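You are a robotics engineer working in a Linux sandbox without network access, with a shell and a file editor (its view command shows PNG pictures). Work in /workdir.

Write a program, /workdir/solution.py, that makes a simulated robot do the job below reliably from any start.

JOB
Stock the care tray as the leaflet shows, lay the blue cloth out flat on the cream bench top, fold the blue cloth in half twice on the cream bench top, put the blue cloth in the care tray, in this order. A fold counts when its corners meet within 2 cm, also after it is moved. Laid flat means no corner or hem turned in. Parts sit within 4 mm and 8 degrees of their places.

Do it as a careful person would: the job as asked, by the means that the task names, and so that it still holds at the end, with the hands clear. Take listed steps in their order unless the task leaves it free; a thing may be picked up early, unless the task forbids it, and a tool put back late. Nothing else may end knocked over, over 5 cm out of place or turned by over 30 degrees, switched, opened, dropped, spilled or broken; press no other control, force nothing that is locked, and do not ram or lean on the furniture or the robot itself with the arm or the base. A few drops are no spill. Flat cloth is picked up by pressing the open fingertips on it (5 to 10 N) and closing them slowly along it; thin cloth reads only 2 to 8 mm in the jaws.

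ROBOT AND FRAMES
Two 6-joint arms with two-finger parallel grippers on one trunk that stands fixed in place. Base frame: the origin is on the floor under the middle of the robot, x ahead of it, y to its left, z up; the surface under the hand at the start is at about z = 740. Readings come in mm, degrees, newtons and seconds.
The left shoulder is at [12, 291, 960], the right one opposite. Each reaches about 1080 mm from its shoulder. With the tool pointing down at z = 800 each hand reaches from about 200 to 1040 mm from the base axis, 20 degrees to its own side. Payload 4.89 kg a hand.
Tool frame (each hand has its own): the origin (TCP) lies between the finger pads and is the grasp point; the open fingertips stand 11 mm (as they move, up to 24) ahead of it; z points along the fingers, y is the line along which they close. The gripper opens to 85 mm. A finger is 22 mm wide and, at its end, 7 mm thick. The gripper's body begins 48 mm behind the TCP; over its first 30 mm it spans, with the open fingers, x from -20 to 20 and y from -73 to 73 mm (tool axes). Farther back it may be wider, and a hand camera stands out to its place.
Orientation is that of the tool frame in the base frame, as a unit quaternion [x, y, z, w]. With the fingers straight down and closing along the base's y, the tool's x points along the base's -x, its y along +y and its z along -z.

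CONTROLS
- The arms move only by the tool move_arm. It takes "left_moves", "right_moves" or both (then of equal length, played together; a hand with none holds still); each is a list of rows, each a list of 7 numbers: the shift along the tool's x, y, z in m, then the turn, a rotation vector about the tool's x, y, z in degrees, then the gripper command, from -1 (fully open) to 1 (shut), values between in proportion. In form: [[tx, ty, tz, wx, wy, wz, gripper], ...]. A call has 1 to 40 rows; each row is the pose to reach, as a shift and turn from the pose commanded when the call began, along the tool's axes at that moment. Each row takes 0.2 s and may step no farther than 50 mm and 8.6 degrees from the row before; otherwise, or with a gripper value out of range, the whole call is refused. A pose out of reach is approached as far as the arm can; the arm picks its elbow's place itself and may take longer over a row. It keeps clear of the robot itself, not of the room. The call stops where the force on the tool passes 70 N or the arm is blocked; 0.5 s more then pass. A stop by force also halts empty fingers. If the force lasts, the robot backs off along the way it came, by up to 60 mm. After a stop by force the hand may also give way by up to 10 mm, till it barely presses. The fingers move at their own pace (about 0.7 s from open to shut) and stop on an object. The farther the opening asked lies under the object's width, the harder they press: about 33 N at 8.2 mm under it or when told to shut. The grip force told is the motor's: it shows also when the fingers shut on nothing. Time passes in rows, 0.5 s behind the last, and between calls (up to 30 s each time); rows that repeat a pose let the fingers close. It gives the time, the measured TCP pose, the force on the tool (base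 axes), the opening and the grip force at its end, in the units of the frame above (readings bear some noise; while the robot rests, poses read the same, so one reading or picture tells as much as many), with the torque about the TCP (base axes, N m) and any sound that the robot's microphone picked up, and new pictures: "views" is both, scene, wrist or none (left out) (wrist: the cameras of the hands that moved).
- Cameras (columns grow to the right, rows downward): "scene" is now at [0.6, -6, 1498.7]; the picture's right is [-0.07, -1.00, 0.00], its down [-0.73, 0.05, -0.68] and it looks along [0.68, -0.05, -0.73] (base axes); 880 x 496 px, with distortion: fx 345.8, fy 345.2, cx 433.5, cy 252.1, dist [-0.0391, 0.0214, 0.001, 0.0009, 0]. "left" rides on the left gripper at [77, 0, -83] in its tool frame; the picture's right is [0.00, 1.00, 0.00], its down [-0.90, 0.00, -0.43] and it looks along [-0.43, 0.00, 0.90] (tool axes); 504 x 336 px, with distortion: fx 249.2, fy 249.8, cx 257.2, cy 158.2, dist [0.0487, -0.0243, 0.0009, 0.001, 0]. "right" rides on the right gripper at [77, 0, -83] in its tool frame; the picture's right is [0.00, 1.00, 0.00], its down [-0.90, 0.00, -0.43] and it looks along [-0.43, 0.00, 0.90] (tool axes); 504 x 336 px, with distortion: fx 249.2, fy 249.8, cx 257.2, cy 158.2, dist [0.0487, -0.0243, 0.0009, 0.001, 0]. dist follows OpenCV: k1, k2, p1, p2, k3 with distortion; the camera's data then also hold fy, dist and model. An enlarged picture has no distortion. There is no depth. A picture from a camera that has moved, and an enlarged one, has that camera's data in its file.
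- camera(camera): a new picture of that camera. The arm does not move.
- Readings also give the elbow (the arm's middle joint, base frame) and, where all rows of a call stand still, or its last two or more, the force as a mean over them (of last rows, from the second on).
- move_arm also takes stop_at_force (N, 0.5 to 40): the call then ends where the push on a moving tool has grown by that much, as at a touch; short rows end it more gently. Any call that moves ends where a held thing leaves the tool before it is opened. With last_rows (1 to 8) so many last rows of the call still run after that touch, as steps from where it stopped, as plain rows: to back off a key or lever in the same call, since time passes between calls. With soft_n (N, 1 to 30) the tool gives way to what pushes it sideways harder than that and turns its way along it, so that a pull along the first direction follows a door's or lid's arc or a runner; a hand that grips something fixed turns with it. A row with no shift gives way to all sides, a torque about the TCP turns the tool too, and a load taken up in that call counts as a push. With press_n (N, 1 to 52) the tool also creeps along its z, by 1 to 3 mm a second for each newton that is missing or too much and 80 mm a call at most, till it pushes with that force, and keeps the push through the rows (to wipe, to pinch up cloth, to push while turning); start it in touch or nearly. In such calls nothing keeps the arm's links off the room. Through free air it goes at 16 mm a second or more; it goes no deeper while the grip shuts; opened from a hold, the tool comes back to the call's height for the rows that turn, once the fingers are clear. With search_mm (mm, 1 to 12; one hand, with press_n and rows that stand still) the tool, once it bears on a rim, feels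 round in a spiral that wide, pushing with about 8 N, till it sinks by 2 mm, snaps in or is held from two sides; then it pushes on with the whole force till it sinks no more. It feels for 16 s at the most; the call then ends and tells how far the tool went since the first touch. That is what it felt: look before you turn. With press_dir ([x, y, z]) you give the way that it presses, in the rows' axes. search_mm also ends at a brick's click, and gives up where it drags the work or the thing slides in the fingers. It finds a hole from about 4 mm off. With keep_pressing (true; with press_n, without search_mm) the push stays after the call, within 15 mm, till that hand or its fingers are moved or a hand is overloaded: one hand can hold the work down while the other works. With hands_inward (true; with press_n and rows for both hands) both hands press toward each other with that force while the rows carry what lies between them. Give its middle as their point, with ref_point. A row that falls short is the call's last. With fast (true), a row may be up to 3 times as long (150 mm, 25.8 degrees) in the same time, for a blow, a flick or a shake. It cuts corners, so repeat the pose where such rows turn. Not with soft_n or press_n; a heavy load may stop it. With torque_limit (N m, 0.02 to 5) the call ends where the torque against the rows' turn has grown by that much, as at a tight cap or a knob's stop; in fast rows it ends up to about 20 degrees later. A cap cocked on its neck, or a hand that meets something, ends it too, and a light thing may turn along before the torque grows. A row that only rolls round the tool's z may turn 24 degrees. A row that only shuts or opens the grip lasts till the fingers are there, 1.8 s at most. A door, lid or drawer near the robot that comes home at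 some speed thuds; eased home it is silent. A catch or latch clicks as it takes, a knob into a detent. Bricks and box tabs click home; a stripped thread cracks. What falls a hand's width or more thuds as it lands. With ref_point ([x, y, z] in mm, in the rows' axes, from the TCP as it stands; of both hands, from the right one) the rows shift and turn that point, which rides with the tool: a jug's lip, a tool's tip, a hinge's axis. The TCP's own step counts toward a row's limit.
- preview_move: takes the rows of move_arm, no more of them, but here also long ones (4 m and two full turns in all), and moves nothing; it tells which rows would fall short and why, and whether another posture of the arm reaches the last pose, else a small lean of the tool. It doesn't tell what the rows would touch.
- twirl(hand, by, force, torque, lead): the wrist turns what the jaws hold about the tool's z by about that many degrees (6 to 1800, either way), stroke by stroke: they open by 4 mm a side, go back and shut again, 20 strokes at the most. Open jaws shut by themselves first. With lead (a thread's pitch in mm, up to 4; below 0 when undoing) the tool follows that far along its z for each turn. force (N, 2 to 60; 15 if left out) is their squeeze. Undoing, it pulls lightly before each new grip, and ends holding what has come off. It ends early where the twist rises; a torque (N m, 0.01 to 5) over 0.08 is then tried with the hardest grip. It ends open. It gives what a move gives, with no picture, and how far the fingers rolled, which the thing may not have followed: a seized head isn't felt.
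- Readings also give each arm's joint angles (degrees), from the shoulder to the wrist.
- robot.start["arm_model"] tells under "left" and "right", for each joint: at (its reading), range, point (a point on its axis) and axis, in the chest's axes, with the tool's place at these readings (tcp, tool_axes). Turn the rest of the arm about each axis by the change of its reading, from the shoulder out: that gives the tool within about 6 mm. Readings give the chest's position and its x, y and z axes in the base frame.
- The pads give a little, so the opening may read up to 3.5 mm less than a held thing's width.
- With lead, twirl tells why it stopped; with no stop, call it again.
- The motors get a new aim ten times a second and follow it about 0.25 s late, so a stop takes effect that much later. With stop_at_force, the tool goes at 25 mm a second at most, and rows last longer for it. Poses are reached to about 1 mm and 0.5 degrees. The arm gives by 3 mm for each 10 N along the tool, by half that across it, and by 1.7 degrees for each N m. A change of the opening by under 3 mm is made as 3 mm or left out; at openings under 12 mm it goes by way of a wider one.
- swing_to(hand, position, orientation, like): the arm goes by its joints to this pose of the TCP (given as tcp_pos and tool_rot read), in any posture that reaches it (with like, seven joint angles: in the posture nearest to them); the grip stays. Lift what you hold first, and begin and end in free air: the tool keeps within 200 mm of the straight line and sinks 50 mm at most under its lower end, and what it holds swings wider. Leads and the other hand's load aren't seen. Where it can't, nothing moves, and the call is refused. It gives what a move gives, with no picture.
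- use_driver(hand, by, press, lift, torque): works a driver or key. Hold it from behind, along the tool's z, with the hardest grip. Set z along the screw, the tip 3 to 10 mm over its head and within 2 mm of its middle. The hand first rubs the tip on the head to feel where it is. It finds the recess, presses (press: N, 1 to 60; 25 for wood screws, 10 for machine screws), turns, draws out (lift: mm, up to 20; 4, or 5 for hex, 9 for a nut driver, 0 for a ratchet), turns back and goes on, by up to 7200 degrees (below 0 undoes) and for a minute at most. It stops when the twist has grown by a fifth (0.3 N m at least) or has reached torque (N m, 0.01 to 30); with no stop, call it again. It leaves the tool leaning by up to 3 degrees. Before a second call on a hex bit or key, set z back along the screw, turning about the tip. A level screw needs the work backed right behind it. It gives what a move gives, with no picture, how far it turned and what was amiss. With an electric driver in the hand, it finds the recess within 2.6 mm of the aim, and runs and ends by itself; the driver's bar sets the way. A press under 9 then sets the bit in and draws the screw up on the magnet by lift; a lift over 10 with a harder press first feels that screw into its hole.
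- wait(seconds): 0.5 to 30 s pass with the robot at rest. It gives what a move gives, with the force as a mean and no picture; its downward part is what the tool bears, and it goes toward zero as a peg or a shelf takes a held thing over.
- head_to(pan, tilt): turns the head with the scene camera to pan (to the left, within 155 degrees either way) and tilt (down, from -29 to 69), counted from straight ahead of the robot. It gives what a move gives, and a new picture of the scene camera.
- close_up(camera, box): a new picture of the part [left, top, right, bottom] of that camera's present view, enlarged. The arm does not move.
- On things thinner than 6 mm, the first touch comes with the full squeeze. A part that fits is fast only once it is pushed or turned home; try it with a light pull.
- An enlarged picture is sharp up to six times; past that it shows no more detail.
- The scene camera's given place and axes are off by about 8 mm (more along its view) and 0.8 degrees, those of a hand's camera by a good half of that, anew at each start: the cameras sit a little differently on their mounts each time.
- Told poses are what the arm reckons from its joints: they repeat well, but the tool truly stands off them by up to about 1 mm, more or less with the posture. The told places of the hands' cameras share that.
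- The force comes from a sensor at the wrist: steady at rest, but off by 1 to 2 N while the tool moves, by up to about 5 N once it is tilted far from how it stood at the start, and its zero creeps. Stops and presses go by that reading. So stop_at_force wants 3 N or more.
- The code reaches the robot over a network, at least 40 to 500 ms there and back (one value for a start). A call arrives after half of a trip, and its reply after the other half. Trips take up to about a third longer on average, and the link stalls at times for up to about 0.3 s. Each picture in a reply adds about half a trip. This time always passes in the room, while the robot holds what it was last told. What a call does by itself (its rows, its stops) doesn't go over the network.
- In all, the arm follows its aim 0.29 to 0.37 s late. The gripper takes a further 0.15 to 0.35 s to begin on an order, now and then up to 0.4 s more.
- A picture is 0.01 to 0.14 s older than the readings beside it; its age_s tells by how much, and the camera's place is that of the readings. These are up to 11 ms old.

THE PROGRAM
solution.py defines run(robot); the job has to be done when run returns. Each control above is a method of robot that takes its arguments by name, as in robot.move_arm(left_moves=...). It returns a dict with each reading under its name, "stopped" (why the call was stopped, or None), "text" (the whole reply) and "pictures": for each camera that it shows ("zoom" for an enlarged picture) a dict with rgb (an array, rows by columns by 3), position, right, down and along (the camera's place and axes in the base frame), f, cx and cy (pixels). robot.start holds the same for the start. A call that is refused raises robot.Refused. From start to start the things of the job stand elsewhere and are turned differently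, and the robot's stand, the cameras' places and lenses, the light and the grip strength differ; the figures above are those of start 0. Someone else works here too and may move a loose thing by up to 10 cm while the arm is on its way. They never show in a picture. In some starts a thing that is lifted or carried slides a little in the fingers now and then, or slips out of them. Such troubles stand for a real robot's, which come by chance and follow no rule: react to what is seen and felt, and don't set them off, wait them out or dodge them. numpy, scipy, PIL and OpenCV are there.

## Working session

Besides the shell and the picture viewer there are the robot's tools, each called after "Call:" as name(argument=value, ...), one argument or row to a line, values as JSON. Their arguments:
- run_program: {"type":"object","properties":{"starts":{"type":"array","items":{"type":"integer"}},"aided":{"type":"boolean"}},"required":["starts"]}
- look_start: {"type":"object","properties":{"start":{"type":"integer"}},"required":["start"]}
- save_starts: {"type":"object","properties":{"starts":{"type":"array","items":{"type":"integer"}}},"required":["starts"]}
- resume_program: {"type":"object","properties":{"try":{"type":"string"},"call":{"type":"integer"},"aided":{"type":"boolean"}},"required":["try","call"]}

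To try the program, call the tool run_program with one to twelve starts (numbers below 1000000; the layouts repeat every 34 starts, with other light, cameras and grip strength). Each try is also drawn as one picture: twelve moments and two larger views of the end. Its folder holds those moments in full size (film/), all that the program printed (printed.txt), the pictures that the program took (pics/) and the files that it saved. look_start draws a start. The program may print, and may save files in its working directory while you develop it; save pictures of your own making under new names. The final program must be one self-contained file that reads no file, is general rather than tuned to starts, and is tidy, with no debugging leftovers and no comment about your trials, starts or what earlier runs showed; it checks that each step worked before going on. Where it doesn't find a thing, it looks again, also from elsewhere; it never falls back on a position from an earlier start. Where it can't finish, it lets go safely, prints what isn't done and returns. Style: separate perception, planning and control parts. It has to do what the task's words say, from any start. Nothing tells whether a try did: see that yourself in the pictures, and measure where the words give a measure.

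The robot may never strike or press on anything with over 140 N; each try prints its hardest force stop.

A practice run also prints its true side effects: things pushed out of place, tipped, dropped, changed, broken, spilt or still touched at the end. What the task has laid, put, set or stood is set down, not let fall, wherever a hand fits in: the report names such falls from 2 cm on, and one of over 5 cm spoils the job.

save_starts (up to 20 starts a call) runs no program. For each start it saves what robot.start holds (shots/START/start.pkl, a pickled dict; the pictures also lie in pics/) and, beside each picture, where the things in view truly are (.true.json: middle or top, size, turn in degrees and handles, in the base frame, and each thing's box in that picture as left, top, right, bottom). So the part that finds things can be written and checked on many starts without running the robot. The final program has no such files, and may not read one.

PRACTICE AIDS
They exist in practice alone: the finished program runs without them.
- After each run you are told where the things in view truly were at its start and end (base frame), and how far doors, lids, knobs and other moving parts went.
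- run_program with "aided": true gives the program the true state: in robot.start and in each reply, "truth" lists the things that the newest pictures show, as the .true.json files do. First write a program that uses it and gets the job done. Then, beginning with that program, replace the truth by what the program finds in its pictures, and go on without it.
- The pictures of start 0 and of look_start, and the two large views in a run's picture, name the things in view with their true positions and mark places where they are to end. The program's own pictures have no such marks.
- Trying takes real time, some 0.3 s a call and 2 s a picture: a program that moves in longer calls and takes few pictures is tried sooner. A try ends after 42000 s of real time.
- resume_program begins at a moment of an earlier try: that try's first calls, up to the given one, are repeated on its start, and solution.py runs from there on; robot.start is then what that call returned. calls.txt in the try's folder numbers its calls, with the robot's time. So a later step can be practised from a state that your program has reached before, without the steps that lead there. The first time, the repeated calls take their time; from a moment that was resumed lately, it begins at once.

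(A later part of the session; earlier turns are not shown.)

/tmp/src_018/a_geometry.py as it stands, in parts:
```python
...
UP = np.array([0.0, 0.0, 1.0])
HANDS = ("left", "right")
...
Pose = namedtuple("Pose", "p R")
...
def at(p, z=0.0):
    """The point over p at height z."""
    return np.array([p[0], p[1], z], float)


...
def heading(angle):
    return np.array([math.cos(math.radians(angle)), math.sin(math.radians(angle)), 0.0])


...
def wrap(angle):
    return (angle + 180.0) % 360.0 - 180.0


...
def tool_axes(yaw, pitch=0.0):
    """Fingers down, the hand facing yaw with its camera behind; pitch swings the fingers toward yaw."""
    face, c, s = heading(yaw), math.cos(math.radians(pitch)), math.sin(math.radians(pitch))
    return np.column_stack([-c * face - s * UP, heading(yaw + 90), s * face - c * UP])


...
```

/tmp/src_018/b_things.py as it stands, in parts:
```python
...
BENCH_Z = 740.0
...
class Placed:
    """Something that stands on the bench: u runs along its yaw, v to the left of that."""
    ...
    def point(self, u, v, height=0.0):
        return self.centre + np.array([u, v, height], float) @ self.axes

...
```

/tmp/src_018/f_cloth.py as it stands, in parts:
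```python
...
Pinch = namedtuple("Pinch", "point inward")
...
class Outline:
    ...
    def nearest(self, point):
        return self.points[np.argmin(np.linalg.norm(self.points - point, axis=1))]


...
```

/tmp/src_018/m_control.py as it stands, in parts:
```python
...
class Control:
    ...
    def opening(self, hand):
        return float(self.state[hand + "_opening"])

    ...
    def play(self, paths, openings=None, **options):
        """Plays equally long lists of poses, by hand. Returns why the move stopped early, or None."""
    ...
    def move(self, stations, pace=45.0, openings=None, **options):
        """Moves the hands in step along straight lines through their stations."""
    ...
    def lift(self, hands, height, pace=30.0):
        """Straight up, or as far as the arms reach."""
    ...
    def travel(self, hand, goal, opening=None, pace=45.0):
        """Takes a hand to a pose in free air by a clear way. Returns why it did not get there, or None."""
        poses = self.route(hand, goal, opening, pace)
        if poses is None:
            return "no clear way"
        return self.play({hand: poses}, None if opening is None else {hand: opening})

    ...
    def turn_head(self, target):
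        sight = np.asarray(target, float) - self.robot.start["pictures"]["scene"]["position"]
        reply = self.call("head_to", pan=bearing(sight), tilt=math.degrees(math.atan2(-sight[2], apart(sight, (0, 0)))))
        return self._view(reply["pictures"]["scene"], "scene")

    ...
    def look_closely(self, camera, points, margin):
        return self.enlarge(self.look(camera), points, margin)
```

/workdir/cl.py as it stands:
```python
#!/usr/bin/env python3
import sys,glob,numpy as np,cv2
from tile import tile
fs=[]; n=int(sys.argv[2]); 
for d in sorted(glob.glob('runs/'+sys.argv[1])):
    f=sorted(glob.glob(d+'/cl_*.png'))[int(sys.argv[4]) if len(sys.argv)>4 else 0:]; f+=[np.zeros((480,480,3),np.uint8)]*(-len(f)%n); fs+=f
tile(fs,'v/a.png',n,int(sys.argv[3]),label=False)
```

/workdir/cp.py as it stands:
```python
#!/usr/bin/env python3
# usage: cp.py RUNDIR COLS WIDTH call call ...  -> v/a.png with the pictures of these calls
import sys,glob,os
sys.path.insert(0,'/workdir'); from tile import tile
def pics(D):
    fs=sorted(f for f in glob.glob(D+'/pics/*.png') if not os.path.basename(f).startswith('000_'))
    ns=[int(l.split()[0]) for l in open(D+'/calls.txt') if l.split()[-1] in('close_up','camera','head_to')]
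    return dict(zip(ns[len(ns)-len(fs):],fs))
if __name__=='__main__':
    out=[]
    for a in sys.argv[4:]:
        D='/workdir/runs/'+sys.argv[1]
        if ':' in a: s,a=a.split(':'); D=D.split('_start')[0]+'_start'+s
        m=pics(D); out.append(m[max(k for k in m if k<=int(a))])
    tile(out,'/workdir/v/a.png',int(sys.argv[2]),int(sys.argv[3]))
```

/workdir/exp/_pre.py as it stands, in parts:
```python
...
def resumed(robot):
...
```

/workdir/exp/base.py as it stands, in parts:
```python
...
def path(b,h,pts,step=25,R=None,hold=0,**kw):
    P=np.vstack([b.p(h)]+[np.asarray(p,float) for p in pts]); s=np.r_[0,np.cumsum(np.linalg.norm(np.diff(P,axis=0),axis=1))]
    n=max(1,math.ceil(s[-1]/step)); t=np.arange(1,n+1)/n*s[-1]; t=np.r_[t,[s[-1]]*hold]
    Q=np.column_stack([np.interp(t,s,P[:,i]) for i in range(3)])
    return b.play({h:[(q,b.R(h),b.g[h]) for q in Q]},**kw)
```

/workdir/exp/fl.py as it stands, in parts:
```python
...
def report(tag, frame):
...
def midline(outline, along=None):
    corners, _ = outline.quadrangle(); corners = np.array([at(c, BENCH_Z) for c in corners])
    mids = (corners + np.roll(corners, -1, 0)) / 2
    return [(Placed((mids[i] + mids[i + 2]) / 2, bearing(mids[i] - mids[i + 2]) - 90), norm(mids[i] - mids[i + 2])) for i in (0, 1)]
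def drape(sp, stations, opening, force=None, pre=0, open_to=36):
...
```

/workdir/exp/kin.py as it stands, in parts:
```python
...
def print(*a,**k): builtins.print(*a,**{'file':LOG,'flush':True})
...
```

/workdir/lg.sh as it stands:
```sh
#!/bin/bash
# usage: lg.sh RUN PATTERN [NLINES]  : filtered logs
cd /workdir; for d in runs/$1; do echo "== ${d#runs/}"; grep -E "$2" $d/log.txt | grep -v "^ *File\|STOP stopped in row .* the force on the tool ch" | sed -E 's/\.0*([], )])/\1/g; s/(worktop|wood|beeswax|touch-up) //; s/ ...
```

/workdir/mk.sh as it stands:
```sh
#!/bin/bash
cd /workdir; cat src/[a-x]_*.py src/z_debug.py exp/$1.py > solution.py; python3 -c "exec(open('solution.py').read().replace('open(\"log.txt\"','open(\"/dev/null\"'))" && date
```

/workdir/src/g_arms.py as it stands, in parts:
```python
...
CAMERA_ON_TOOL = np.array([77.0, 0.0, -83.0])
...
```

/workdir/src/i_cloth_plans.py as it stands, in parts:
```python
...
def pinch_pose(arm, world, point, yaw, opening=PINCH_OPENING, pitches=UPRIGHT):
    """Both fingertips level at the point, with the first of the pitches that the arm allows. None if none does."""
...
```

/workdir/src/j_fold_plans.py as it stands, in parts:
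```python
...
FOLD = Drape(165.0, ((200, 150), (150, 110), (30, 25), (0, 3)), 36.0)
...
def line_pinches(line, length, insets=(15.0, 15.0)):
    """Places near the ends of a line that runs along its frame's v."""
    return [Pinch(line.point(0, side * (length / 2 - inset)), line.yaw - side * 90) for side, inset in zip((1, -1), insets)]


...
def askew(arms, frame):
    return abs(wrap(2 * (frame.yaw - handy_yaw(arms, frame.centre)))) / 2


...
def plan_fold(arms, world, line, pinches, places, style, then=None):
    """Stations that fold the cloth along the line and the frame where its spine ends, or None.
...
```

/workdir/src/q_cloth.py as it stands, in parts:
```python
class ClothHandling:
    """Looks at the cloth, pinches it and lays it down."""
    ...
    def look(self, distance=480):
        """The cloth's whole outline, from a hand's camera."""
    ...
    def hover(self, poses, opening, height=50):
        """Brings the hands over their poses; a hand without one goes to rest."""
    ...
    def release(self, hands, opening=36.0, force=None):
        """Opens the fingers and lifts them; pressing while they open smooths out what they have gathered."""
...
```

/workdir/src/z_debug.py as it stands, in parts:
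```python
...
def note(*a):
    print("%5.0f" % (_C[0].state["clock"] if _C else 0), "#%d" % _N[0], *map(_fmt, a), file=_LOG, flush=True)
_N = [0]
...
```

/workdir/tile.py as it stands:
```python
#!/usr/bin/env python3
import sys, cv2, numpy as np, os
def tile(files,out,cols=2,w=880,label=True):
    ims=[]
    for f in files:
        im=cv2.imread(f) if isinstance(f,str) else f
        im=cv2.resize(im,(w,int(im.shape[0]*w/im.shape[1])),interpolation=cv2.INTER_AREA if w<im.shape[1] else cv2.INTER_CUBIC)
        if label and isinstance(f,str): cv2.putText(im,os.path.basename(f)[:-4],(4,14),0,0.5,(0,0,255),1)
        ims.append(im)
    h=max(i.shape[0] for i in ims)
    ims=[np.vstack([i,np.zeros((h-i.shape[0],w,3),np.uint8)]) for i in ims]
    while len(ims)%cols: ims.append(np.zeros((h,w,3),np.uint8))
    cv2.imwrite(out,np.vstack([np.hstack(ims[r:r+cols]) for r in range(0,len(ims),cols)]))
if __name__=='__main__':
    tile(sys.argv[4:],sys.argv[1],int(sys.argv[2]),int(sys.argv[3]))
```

```bash
cd /workdir; W=200 ./lg.sh '03[01]_*' 'pinched|GAP|Error|LOST|plan' ; ./cl.py '03[01]_*' 4 440
```

```text
== 030_start1
383 #7 plan1 2.42 [694.5,10,740] 255.0
401 #12 pinched ((3.60 2.20) (2.80 3.70)) ((left 2 20.8 0) (right 2.40 2.80 0))
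409 #19 GAP held1 ((3.16 [1.7,-2.6,0] at [-133.3,-143.9]) (9.70 [-7.5,1.1,6] at [-122.7,144.7])) 0.48
418 #25 GAP fold1 ((3.61 [2.7,-2.4,0] at [-144.6,-140.7]) (9.49 [-7.8,2.1,5] at [-135.9,140.1])) 0.50
418 #25 plan2 23.8 [563.8,78.7,740] 180.0
434 #30 pinched ((2 6.30) (3.60 4.70)) ((left 2 6.30 0) (right 3.20 4.50 14))
442 #37 GAP held2 101 [2,3,0,1] [[0,0,0],[-10,-64,7],[-12,-64,10],[-49,29,13]] at [-120.2,-3.3,1] 0.28
451 #43 GAP fold2 97.5 [2,3,0,1] [[0,0,0],[-10,-61,6],[-11,-60,10],[-49,28,14]] at [-128.2,-11.3,1] 0.29
451 #43 plan3 4.06 [605.5,-174,746] -180 True
464 #48 pinched ((2 20.9) (2 21.1)) ((left 2 20.8 0) (right 2 20.2 0))
474 #55 GAP held3 ((2.45 [-1,1,2] at [-113.5,-89]) (50.9 [-41,8,29] at [-112.5,24])) 0.26
484 #61 GAP stow ((4.12 [-4,0,1] at [-120.5,-88]) (52.6 [-44,10,27] at [-114.5,23])) 0.28
== 031_start6
286 #7 plan1 15.4 [769.8,242,740] 75.0
304 #12 pinched ((2.10 32.2) (2.10 32.8)) ((left 2.10 32.8 0) (right 2.10 32.4 0))
315 #19 GAP held1 ((21 [10.8,6,17] at [-133.7,-138.6]) (43.4 [42.8,-5.1,5] at [-129.8,152.3])) 0.48
326 #25 GAP fold1 ((21.3 [9.8,5.7,18] at [-145.7,-132.5]) (41.2 [-41,2.5,3] at [-99.9,144.8])) 0.49
326 #25 plan2 24 [747.9,144.5,740] 0.00
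345 #30 pinched ((2.70 7.70) (2.10 4.50)) ((left 2.10 5.90 0) (right 2.10 4.20 14))
355 #37 GAP held2 87.6 [3,0,2,1] [[0,0,0],[-19,-32,1],[-34,25,8],[-42,52,10]] at [-110.9,-35.5,0] 0.28
366 #43 GAP fold2 86.5 [0,3,2,1] [[0,0,0],[20,33,0],[-15,56,6],[-23,83,8]] at [-142.9,-69.5,1] 0.29
366 #43 plan3 4.38 [630.3,-113.1,746] -181 False
382 #48 pinched ((7.20 32.7) (5.10 33.1)) ((left 6.30 33.3 0) (right 2.10 32.2 0))
393 #55 GAP held3 100.7 [1,2,0,3] [[0,0,0],[24.3,38.4,0],[31.3,95.6,6],[-1,55,10]] at [-120.5,-13.2,1] 0.26
404 #61 GAP stow 100.9 [1,2,0,3] [[0,0,0],[27.4,36.5,1],[34.4,94.6,7],[-5.9,48.9,10]] at [-123.5,-11.2,0] 0.27
```

View /workdir/v/a.png

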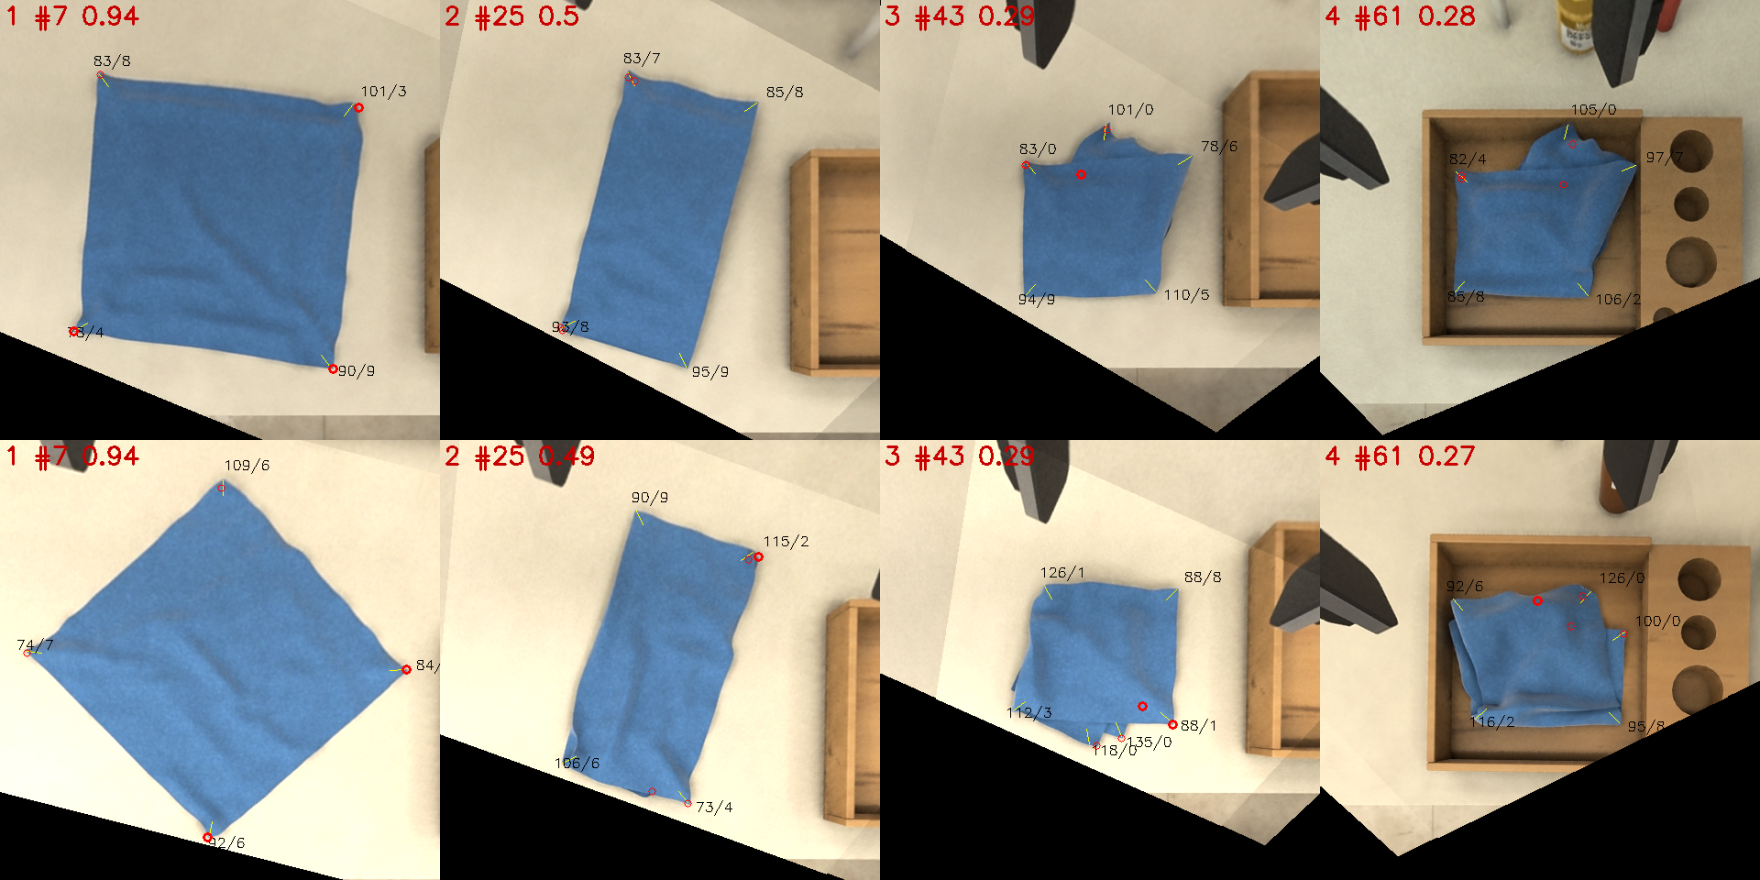

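```bash
cd /workdir && python3 -c "import mujoco" 2>&1 | tail -1; cat exp/fl.py > exp/f3.py; cat >> exp/f3.py <<'E'
def run(robot):
    try:
        control, survey = resumed(robot); sp = ClothHandling(control, survey); w = control.world; arms = sp.arms
        o = sp.look()
        l, n = min(midline(o), key=lambda m: askew(arms, m[0]))
        yaw = l.yaw + 180 * (abs(wrap(l.yaw)) > 90)
        cost, st, place = plan_fold(arms, w, l, line_pinches(l, n), [Placed(l.centre + heading(yaw) * 70, yaw)], FOLD); note("plan1", cost, place.centre, place.yaw)
        drape(sp, st, 36); report("held1", place); sp.release(HANDS, 36); sp.near = place.point(-70, 0); o = sp.look(400); report("fold1", place)
        for k, (op, force, end, rows, v) in enumerate(TRIES):
            p = Pinch(at(o.nearest(place.point(-150, v)), BENCH_Z) + place.axes[0] * 22, place.yaw); h = "left"
            pose = pinch_pose(arms[h], w, p.point, p.inward + 180, op)
            if k == 0: control.turn_head(p.point)
            sp.hover({h: pose}, op); control.move({h: [Pose(pose.p + UP * 2, pose.R)]}, 18)
            control.play({h: [control.pose(h)] * (2 + rows + 1)}, {h: [op, op] + list(np.linspace(op, end, rows + 1)[1:]) + [end]}, press_n=force)
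            a = (control.opening(h), control.state[h + "_grip_force"], control.force(h))
            control.look_closely("scene", [p.point, p.point + UP * 30], 45); n0 = _N[0]
            control.lift([h], 55, 10); control.play({h: [control.pose(h)] * 3})
            control.look_closely("scene", [p.point, p.point + UP * 50], 60)
            note("TRY", n0, _N[0], (op, force, end, rows), a, control.opening(h), control.state[h + "_grip_force"])
            control.move({h: [Pose(pose.p + UP * 4, pose.R)]}, 15)
            control.play({h: [control.pose(h)] * 3}, {h: (end, end, op + 8)}, press_n=6); control.lift([h], 60); o = sp.look(380)
    except Exception:
        note(traceback.format_exc())
TRIES = [(46, 6, 0, 10, 90), (46, 6, 7, 10, -90), (46, 6, 0, 1, 0), (70, 6, 0, 14, 45), (46, 14, 0, 10, -45)]
E
./res.sh f3 019_start1 019_start3 019_start4 019_start6
```

```text
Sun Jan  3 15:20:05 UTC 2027
```

Call:
resume_program(
  try="019_start1",
  call=179,
  aided=true,
)

```text
start 1: the program ran to its end; ended at 417 s after 26 calls; force stops 0; side effects: none; picture: runs/032_start1/film.png
truly, at the start (base frame, mm): care tray middle [660.0, -220.0, 760.0], turned -90.0 degrees; worktop oil bottle middle [703.0, -525.0, 793.0], turned -90.0 degrees; wood soap bottle middle [539.0, -427.0, 789.0], turned -2.0 degrees; beeswax jar middle [886.0, -215.0, 766.0], turned -69.0 degrees; touch-up stick middle [895.0, -307.0, 775.0], turned -139.0 degrees; touch-up pen middle [897.0, -132.0, 776.0], turned -73.0 degrees; blue cloth middle [661.0, 143.0, 757.0], its own corners [[657.0, 269.0, 741.0], [666.0, 164.0, 740.0], [752.0, 32.0, 741.0], [601.0, 159.0, 741.0]], 26% lying open; cream bench top top [880.0, -50.0, 740.0], turned -90.0 degrees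; care tray top [660.0, -174.0, 746.0], turned -90.0 degrees
truly, at the end (base frame, mm): care tray middle [660.0, -220.0, 760.0], turned -90.0 degrees; worktop oil bottle middle [703.0, -525.0, 793.0], turned -90.0 degrees; wood soap bottle middle [539.0, -427.0, 789.0], turned -2.0 degrees; beeswax jar middle [886.0, -215.0, 766.0], turned -69.0 degrees; touch-up stick middle [895.0, -307.0, 775.0], turned -139.0 degrees; touch-up pen middle [897.0, -132.0, 776.0], turned -73.0 degrees; blue cloth middle [697.0, 157.0, 744.0], its own corners [[647.0, 303.0, 741.0], [655.0, 49.0, 750.0], [606.0, 23.0, 741.0], [649.0, 315.0, 746.0]], 49% lying open; cream bench top top [880.0, -50.0, 740.0], turned -90.0 degrees; care tray top [660.0, -174.0, 746.0], turned -90.0 degrees
```

```bash
cd /workdir; W=200 ./lg.sh 032_start1 'TRY|GAP|Error' ; ./cp.py 032_start1 5 390 $(grep " TRY " runs/032_start1/log.txt | awk '{print $4+179}') $(grep " TRY " runs/032_start1/log.txt | awk '{print $5+179}')
```

```text
== 032_start1
404 #19 GAP held1 ((13 [1.5,12.3,4] at [-129.8,137.2]) (58.5 [48.5,30.4,12] at [-137,-147])) 0.48
415 #25 GAP fold1 ((13.2 [0.5,12.2,5] at [-134.7,135.5]) (56.2 [45.3,32,9] at [-139.9,-147.4])) 0.49
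AttributeError: 'NoneType' object has no attribute 'p'Traceback (most recent call last):
  File "/workdir/./cp.py", line 15, in <module>
    tile(out,'/workdir/v/a.png',int(sys.argv[2]),int(sys.argv[3]))
    ~~~~^^^^^^^^^^^^^^^^^^^^^^^^^^^^^^^^^^^^^^^^^^^^^^^^^^^^^^^^^^
  File "/workdir/tile.py", line 10, in tile
    h=max(i.shape[0] for i in ims)
ValueError: max() iterable argument is empty
```

View /workdir/v/a.png

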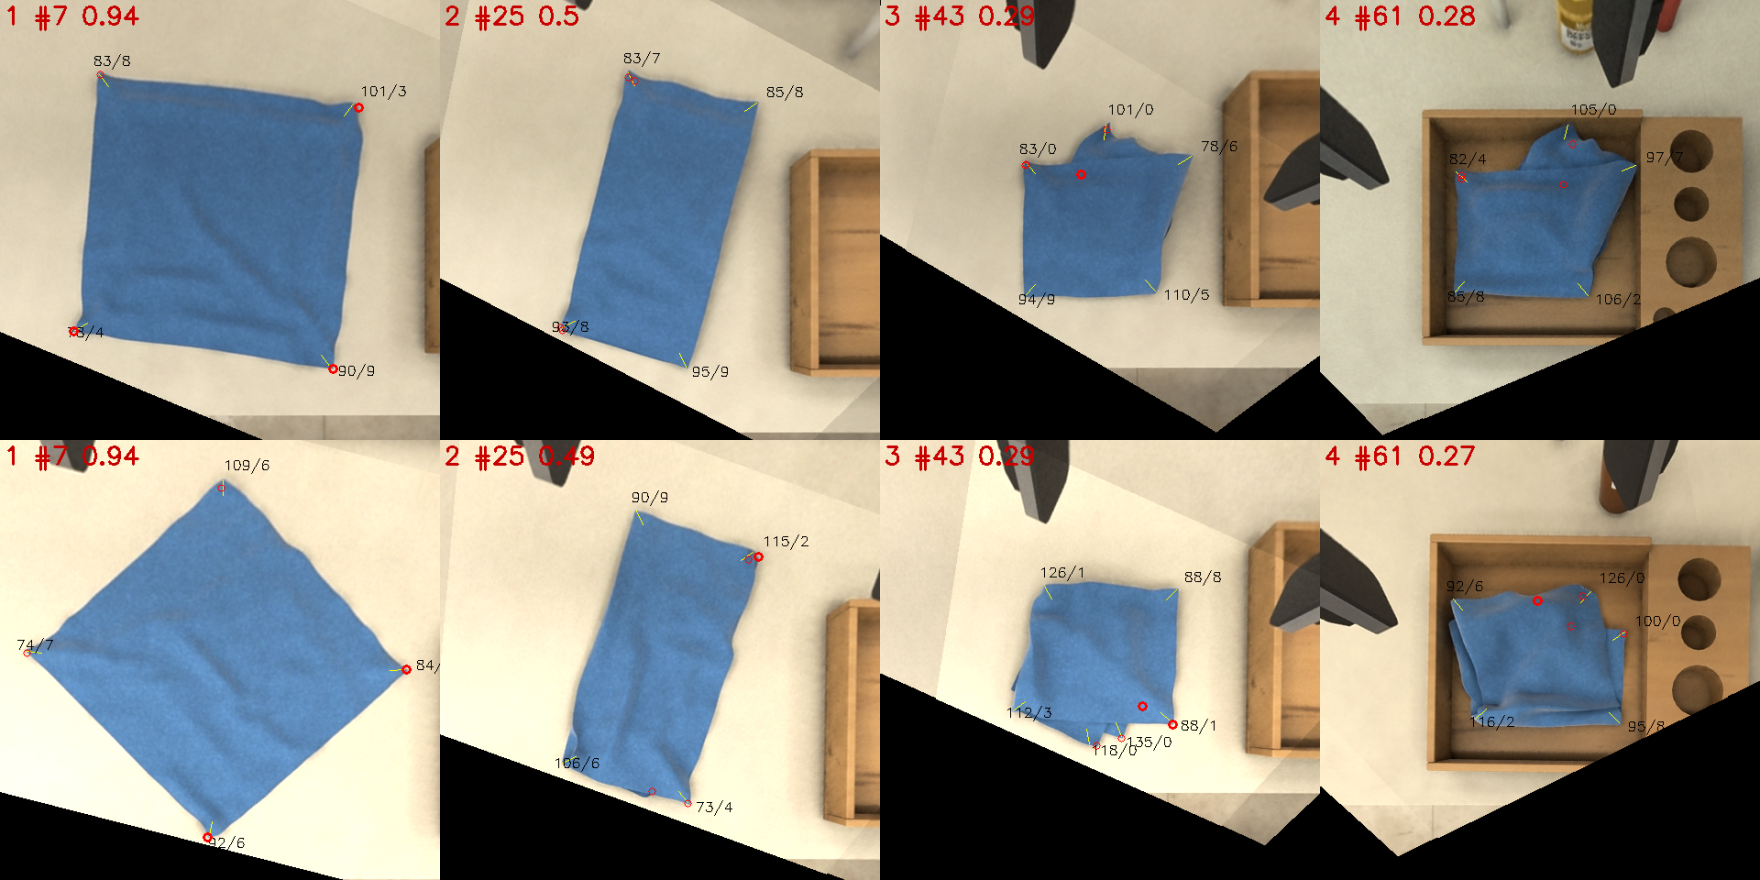

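```bash
cd /workdir && python3 -c "import mujoco; print(mujoco.__version__)"; W=200 ./lg.sh 032_start1 'hang|pinched'; W=200 ./lg.sh 031_start6 'hang|TRUE' | head -3; cat > /tmp/p.py <<'E'
import sys; sys.path.insert(0,'/workdir')
from cp import pics; from tile import tile
out=[]
for a in sys.argv[3:]:
    import glob
    r,c=a.split(':'); m=pics(glob.glob('/workdir/runs/'+r+'*')[0])
    for c in c.split(','): out.append(m[max(k for k in m if k<=int(c))])
tile(out,'/workdir/v/a.png',int(sys.argv[1]),int(sys.argv[2]))
E
cp /tmp/p.py p.py; python3 p.py 3 620 032:195,198,204 031:158,161,167
```

```text
3.10.0
== 032_start1
396 #12 pinched ((2 20.2) (1.60 20.8)) ((left 2 20.8 0) (right 1.60 20.8 0))
400 #16 hang [[588,312,756],[567,41,782],[539,34,749],[583,323,758]]
== 031_start6
286 #7 TRUE 0.94 [[758,37,744],[575,254,745],[776,451,752],[956,239,757]]
310 #16 hang [[573,89,760],[576,90,777],[852,10,754],[832,-10,768]]
```

View /workdir/v/a.png

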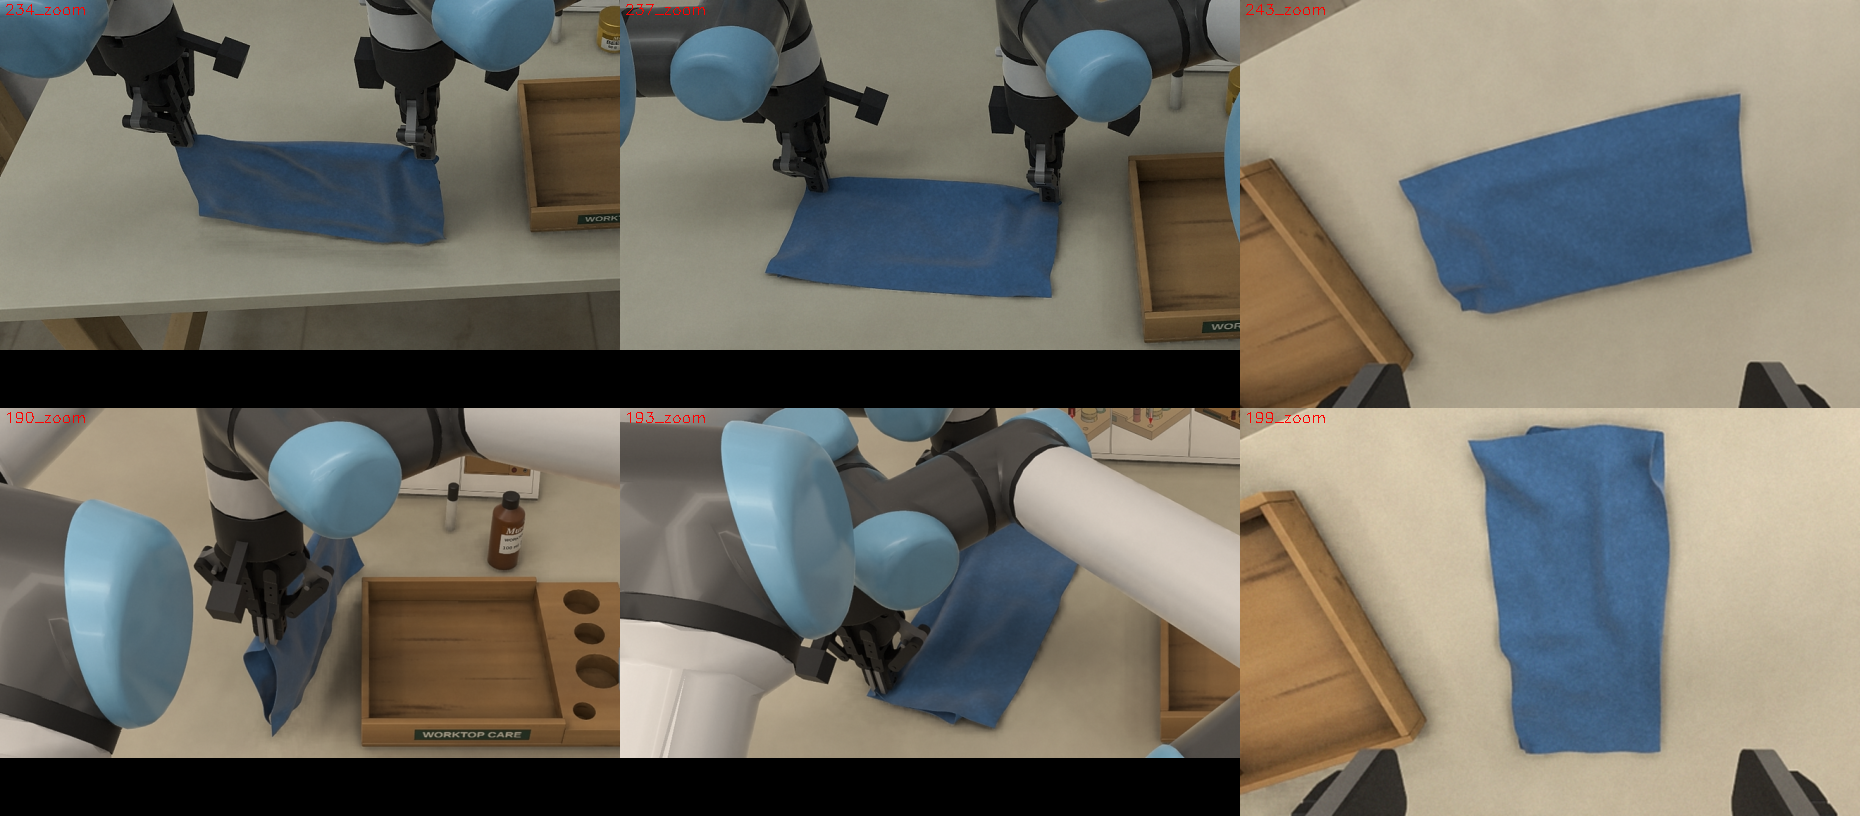

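```bash
cd /workdir && cat exp/fl.py > exp/f3.py; cat >> exp/f3.py <<'E'
def run(robot):
    try:
        control, survey = resumed(robot); sp = ClothHandling(control, survey); w = control.world; arms = sp.arms
        sp.near = np.array([712, 78, 740.]); place = Placed((694.5, 10, 740), 255)
        for k, (op, force, end, rows, v) in enumerate(TRIES):
            o = sp.look(400); report("state", place)
            p = Pinch(at(o.nearest(place.point(-150, v)), BENCH_Z) + place.axes[0] * 20, place.yaw); h = "right"
            pose = pinch_pose(arms[h], w, p.point, p.inward + 180, op)
            sp.hover({h: pose}, op)
            R = tool_axes(place.yaw, 38); cam = Pose(p.point - place.axes[0] * 250 + UP * 125 - R @ CAMERA_ON_TOOL, R)
            note(control.travel("left", cam, 85))
            control.move({h: [Pose(pose.p + UP * 2, pose.R)]}, 18)
            control.play({h: [control.pose(h)] * (2 + rows + 1)}, {h: [op, op] + list(np.linspace(op, end, rows + 1)[1:]) + [end]}, press_n=force)
            a = (control.opening(h), control.state[h + "_grip_force"], control.force(h))
            control.look_closely("left", [p.point, p.point + UP * 20], 35); n0 = _N[0]
            control.lift([h], 70, 10); control.play({h: [control.pose(h)] * 3})
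            control.look_closely("left", [p.point, p.point + UP * 70], 40)
            note("TRY", n0, _N[0], (op, force, end, rows), a, control.opening(h), control.state[h + "_grip_force"])
            control.move({h: [Pose(pose.p + UP * 4, pose.R)]}, 15)
            control.play({h: [control.pose(h)] * 3}, {h: (end, end, op + 8)}, press_n=6); control.lift([h], 60)
    except Exception:
        note(traceback.format_exc())
TRIES = [(46, 6, 0, 1, 0), (46, 6, 7, 10, -90), (46, 6, 0, 10, 90), (70, 6, 0, 14, -40), (46, 14, 0, 10, 45)]
E
./res.sh f3 019_start1 019_start3 019_start4 019_start6; sed -n 200,206p runs/030_start1/calls.txt
```

```text
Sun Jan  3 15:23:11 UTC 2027
200 412.0 s move_arm
201 415.8 s move_arm
202 417.9 s move_arm
203 418.0 s camera
204 418.1 s close_up
205 421.7 s move_arm
206 425.6 s move_arm
```

Call:
resume_program(
  try="030_start1",
  call=204,
  aided=true,
)

```text
start 1: the program ran to its end; ended at 613 s after 92 calls; force stops 0; side effects: none; picture: runs/033_start1/film.png
truly, at the start (base frame, mm): care tray middle [660.0, -220.0, 760.0], turned -90.0 degrees; worktop oil bottle middle [703.0, -525.0, 793.0], turned -90.0 degrees; wood soap bottle middle [539.0, -427.0, 789.0], turned -2.0 degrees; beeswax jar middle [886.0, -215.0, 766.0], turned -69.0 degrees; touch-up stick middle [895.0, -307.0, 775.0], turned -139.0 degrees; touch-up pen middle [897.0, -132.0, 776.0], turned -73.0 degrees; blue cloth middle [661.0, 143.0, 757.0], its own corners [[657.0, 269.0, 741.0], [666.0, 164.0, 740.0], [752.0, 32.0, 741.0], [601.0, 159.0, 741.0]], 26% lying open; cream bench top top [880.0, -50.0, 740.0], turned -90.0 degrees; care tray top [660.0, -174.0, 746.0], turned -90.0 degrees
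truly, at the end (base frame, mm): care tray middle [660.0, -220.0, 760.0], turned -90.0 degrees; worktop oil bottle middle [703.0, -525.0, 793.0], turned -90.0 degrees; wood soap bottle middle [539.0, -427.0, 789.0], turned -2.0 degrees; beeswax jar middle [886.0, -215.0, 766.0], turned -69.0 degrees; touch-up pen middle [897.0, -132.0, 776.0], turned -73.0 degrees; blue cloth middle [730.0, 120.0, 748.0], its own corners [[807.0, 198.0, 741.0], [807.0, 188.0, 741.0], [647.0, 192.0, 744.0], [642.0, 197.0, 741.0]], 37% lying open; cream bench top top [880.0, -50.0, 740.0], turned -90.0 degrees; care kit leaflet middle [1058.0, -144.0, 873.0], turned -95.0 degrees
```

```bash
cd /workdir; rm v/a.png; W=200 ./lg.sh 033_start1 'TRY|GAP|Error' ; ./cp.py 033_start1 5 390 $(grep " TRY " runs/033_start1/log.txt | awk '{print $4+204}') $(grep " TRY " runs/033_start1/log.txt | awk '{print $5+204}')
```

```text
== 033_start1
426 #6 GAP state ((3.61 [2.7,-2.4,0] at [-144.5,-140.7]) (9.49 [-7.8,2.1,5] at [-135.9,140.1])) 0.50
450 #17 TRY 13 17 (46 6 0 1) (2.40 6.90 [-2,-1,7]) 2 6.90
463 #24 GAP state ((23.1 [6,-22.2,2] at [-163.6,-104.4]) (56.2 [38.9,40.4,3] at [-167.4,110.9])) 0.48
486 #35 TRY 31 35 (46 6 7 10) (4 10 [0.2,-0.4,5.2]) 11.2 8.80
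499 #42 GAP state ((27 [5.9,24.4,10] at [-171.6,-116.9]) (56.1 [38.9,40.4,2] at [-173.1,105.3])) 0.47
527 #53 TRY 49 53 (46 6 0 10) (4 3.60 [-1.2,-0.5,6.5]) 2 20.9
541 #60 GAP state ((24.5 [0.1,22.8,9] at [-174.8,-112.6]) (59.4 [37.3,46.2,1] at [-182,99.8])) 0.45
569 #71 TRY 67 71 (70 6 0 14) (4.80 1.70 [-1.2,1.1,5]) 3.60 20.1
582 #78 GAP state ((7.35 [3.5,6.1,2] at [-168.5,-97.4]) (54.6 [30.3,45.4,3] at [-204.6,72])) 0.37
608 #89 TRY 85 89 (46 14 0 10) (6.40 3.70 [-3.4,0.1,14.3]) 3.60 20.6
```

View /workdir/v/a.png

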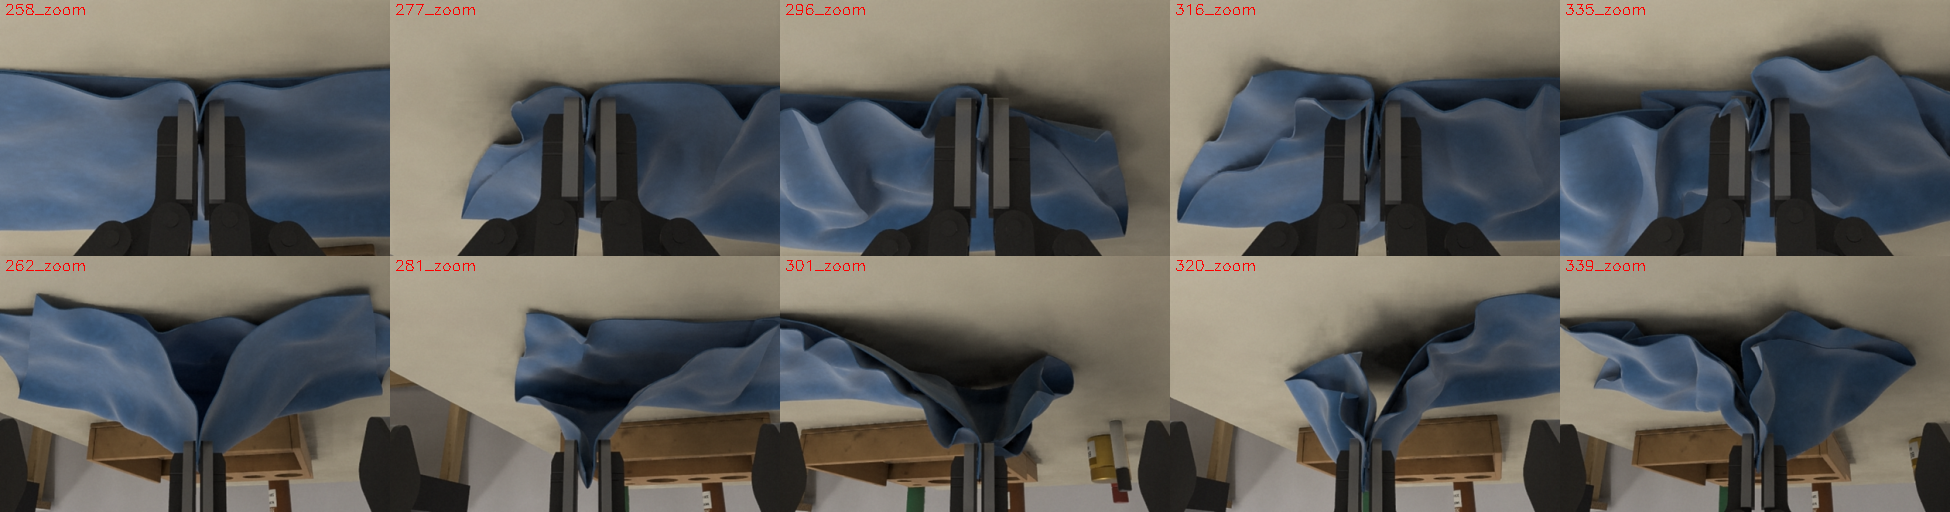

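```bash
cd /workdir && cat exp/fl.py > exp/f3.py; cat >> exp/f3.py <<'E'
def run(robot):
    try:
        control, survey = resumed(robot); sp = ClothHandling(control, survey); w = control.world; arms = sp.arms
        sp.near = np.array([712, 78, 740.]); place = Placed((694.5, 10, 740), 255)
        o = sp.look(400)
        for k, (op, force, end, rows, v) in enumerate(TRIES):
            p = Pinch(at(o.nearest(place.point(-150, v)), BENCH_Z) + place.axes[0] * 18, place.yaw); h = "right"
            pose = pinch_pose(arms[h], w, p.point, p.inward + 180, op)
            control.travel(h, Pose(pose.p + UP * 40, pose.R), op)
            R = tool_axes(place.yaw, 42); cam = Pose(p.point - place.axes[0] * 230 + UP * 105 - R @ CAMERA_ON_TOOL, R)
            note(control.travel("left", cam, 85))
            control.move({h: [Pose(pose.p + UP * 2, pose.R)]}, 18)
            control.play({h: [control.pose(h)] * (3 + rows + 1)}, {h: [op, op, op] + list(np.linspace(op, end, rows + 1)[1:]) + [end]}, press_n=force)
            a = (control.opening(h), control.state[h + "_grip_force"], control.force(h))
            control.lift([h], 20, 10); control.play({h: [control.pose(h)] * 3})
            control.look_closely("left", [p.point, p.point + UP * 25], 30)
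            note("TRY", _N[0], (op, force, end, rows), a, control.opening(h), control.state[h + "_grip_force"])
            control.move({h: [Pose(pose.p + UP * 4, pose.R)]}, 15)
            control.play({h: [control.pose(h)] * 3}, {h: (end, end, op + 8)}, press_n=6); control.lift([h], 40)
    except Exception:
        note(traceback.format_exc())
TRIES = [(46, 14, 0, 1, 0), (46, 25, 0, 1, -95), (70, 6, 0, 1, 90)]
E
./res.sh f3 019_start1; cat > tr.sh <<'E'
#!/bin/bash
# usage: tr.sh BASECALL COLS WIDTH RUN... : tiles pictures named in TRY lines, upside down
B=$1; C=$2; Wd=$3; shift 3; A=""
for r in "$@"; do grep -E " TRY |Error" runs/${r}_*/log.txt | cut -c7-170; A="$A $r:$(grep " TRY " runs/${r}_*/log.txt | awk -v b=$B '{printf "%s%d", (NR>1?",":""), $4+b}')"; done
rm -f v/a.png; python3 p.py $C $Wd $A
E
chmod +x tr.sh
```

```text
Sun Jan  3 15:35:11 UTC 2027
```

Call:
resume_program(
  try="030_start1",
  call=204,
)

```text
start 1: the program ran to its end; ended at 419 s after 1 calls; force stops 0; side effects: none; picture: runs/034_start1/film.png
truly, at the start (base frame, mm): care tray middle [660.0, -220.0, 760.0], turned -90.0 degrees; worktop oil bottle middle [703.0, -525.0, 793.0], turned -90.0 degrees; wood soap bottle middle [539.0, -427.0, 789.0], turned -2.0 degrees; beeswax jar middle [886.0, -215.0, 766.0], turned -69.0 degrees; touch-up stick middle [895.0, -307.0, 775.0], turned -139.0 degrees; touch-up pen middle [897.0, -132.0, 776.0], turned -73.0 degrees; blue cloth middle [661.0, 143.0, 757.0], its own corners [[657.0, 269.0, 741.0], [666.0, 164.0, 740.0], [752.0, 32.0, 741.0], [601.0, 159.0, 741.0]], 26% lying open; cream bench top top [880.0, -50.0, 740.0], turned -90.0 degrees; care tray top [660.0, -174.0, 746.0], turned -90.0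 degrees
truly, at the end (base frame, mm): care tray middle [660.0, -220.0, 760.0], turned -90.0 degrees; worktop oil bottle middle [703.0, -525.0, 793.0], turned -90.0 degrees; wood soap bottle middle [539.0, -427.0, 789.0], turned -2.0 degrees; beeswax jar middle [886.0, -215.0, 766.0], turned -69.0 degrees; touch-up stick middle [895.0, -307.0, 775.0], turned -139.0 degrees; touch-up pen middle [897.0, -132.0, 776.0], turned -73.0 degrees; blue cloth middle [713.0, 81.0, 743.0], its own corners [[869.0, 112.0, 753.0], [865.0, 105.0, 748.0], [593.0, 184.0, 749.0], [596.0, 186.0, 749.0]], 50% lying open; cream bench top top [880.0, -50.0, 740.0], turned -90.0 degrees; care tray top [660.0, -174.0, 746.0], turned -90.0 degrees
```

Call:
resume_program(
  try="030_start1",
  call=204,
  aided=true,
)

```text
start 1: the program ran to its end; ended at 491 s after 39 calls; force stops 0; side effects: none; picture: runs/035_start1/film.png
truly, at the start (base frame, mm): care tray middle [660.0, -220.0, 760.0], turned -90.0 degrees; worktop oil bottle middle [703.0, -525.0, 793.0], turned -90.0 degrees; wood soap bottle middle [539.0, -427.0, 789.0], turned -2.0 degrees; beeswax jar middle [886.0, -215.0, 766.0], turned -69.0 degrees; touch-up stick middle [895.0, -307.0, 775.0], turned -139.0 degrees; touch-up pen middle [897.0, -132.0, 776.0], turned -73.0 degrees; blue cloth middle [661.0, 143.0, 757.0], its own corners [[657.0, 269.0, 741.0], [666.0, 164.0, 740.0], [752.0, 32.0, 741.0], [601.0, 159.0, 741.0]], 26% lying open; cream bench top top [880.0, -50.0, 740.0], turned -90.0 degrees; care tray top [660.0, -174.0, 746.0], turned -90.0 degrees
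truly, at the end (base frame, mm): care tray middle [660.0, -220.0, 760.0], turned -90.0 degrees; worktop oil bottle middle [703.0, -525.0, 793.0], turned -90.0 degrees; wood soap bottle middle [539.0, -427.0, 789.0], turned -2.0 degrees; beeswax jar middle [886.0, -215.0, 766.0], turned -69.0 degrees; touch-up stick middle [895.0, -307.0, 775.0], turned -139.0 degrees; touch-up pen middle [897.0, -132.0, 776.0], turned -73.0 degrees; blue cloth middle [726.0, 100.0, 744.0], its own corners [[862.0, 141.0, 756.0], [862.0, 136.0, 743.0], [613.0, 202.0, 745.0], [620.0, 201.0, 745.0]], 46% lying open; cream bench top top [880.0, -50.0, 740.0], turned -90.0 degrees; care kit leaflet middle [1058.0, -144.0, 873.0], turned -95.0 degrees
```

```bash
cd /workdir && sed -i 's/^TRIES = .*/TRIES = [(46, 6, 0, 10, 0), (60, 12, 0, 10, -95), (46, 14, 0, 10, 90)]/' exp/f3.py && ./res.sh f3 019_start1
```

```text
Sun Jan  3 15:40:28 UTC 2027
```

Call:
resume_program(
  try="030_start1",
  call=204,
  aided=true,
)

```text
start 1: the program ran to its end; ended at 506 s after 39 calls; force stops 0; side effects: none; picture: runs/036_start1/film.png
truly, at the start (base frame, mm): care tray middle [660.0, -220.0, 760.0], turned -90.0 degrees; worktop oil bottle middle [703.0, -525.0, 793.0], turned -90.0 degrees; wood soap bottle middle [539.0, -427.0, 789.0], turned -2.0 degrees; beeswax jar middle [886.0, -215.0, 766.0], turned -69.0 degrees; touch-up stick middle [895.0, -307.0, 775.0], turned -139.0 degrees; touch-up pen middle [897.0, -132.0, 776.0], turned -73.0 degrees; blue cloth middle [661.0, 143.0, 757.0], its own corners [[657.0, 269.0, 741.0], [666.0, 164.0, 740.0], [752.0, 32.0, 741.0], [601.0, 159.0, 741.0]], 26% lying open; cream bench top top [880.0, -50.0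, 740.0], turned -90.0 degrees; care tray top [660.0, -174.0, 746.0], turned -90.0 degrees
truly, at the end (base frame, mm): care tray middle [660.0, -220.0, 760.0], turned -90.0 degrees; worktop oil bottle middle [703.0, -525.0, 793.0], turned -90.0 degrees; wood soap bottle middle [539.0, -427.0, 789.0], turned -2.0 degrees; beeswax jar middle [886.0, -215.0, 766.0], turned -69.0 degrees; touch-up stick middle [895.0, -307.0, 775.0], turned -139.0 degrees; touch-up pen middle [897.0, -132.0, 776.0], turned -73.0 degrees; blue cloth middle [718.0, 98.0, 744.0], its own corners [[852.0, 140.0, 756.0], [862.0, 129.0, 748.0], [593.0, 195.0, 745.0], [605.0, 198.0, 741.0]], 48% lying open; cream bench top top [880.0, -50.0, 740.0], turned -90.0 degrees; care kit leaflet middle [1058.0, -144.0, 873.0], turned -95.0 degrees
```

```bash
cd /workdir; ./tr.sh 204 3 520 035 036
```

```text
#14 TRY 14 (46 14 0 1) (5.60 4.30 [-1.9,0.4,14.]) 2.40 20.9
#25 TRY 25 (46 25 0 1) (7.20 11.4 [-1.1,0.3,24.]) 2.00 20.7
#36 TRY 36 (70 6 0 1) (4.40 4.30 [-1.6,-0.1,5.5]) 3.60 2.60
#14 TRY 14 (46 6 0 10) (3.60 2.70 [1.1,0.6,5.4]) 2.00 20.3
#25 TRY 25 (60 12 0 10) (6.80 3.10 [-3.,-0.9,12.9]) 2.80 21.2
#36 TRY 36 (46 14 0 10) (7.20 6.90 [0.7,-1.2,14.1]) 2.40 20.8
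```

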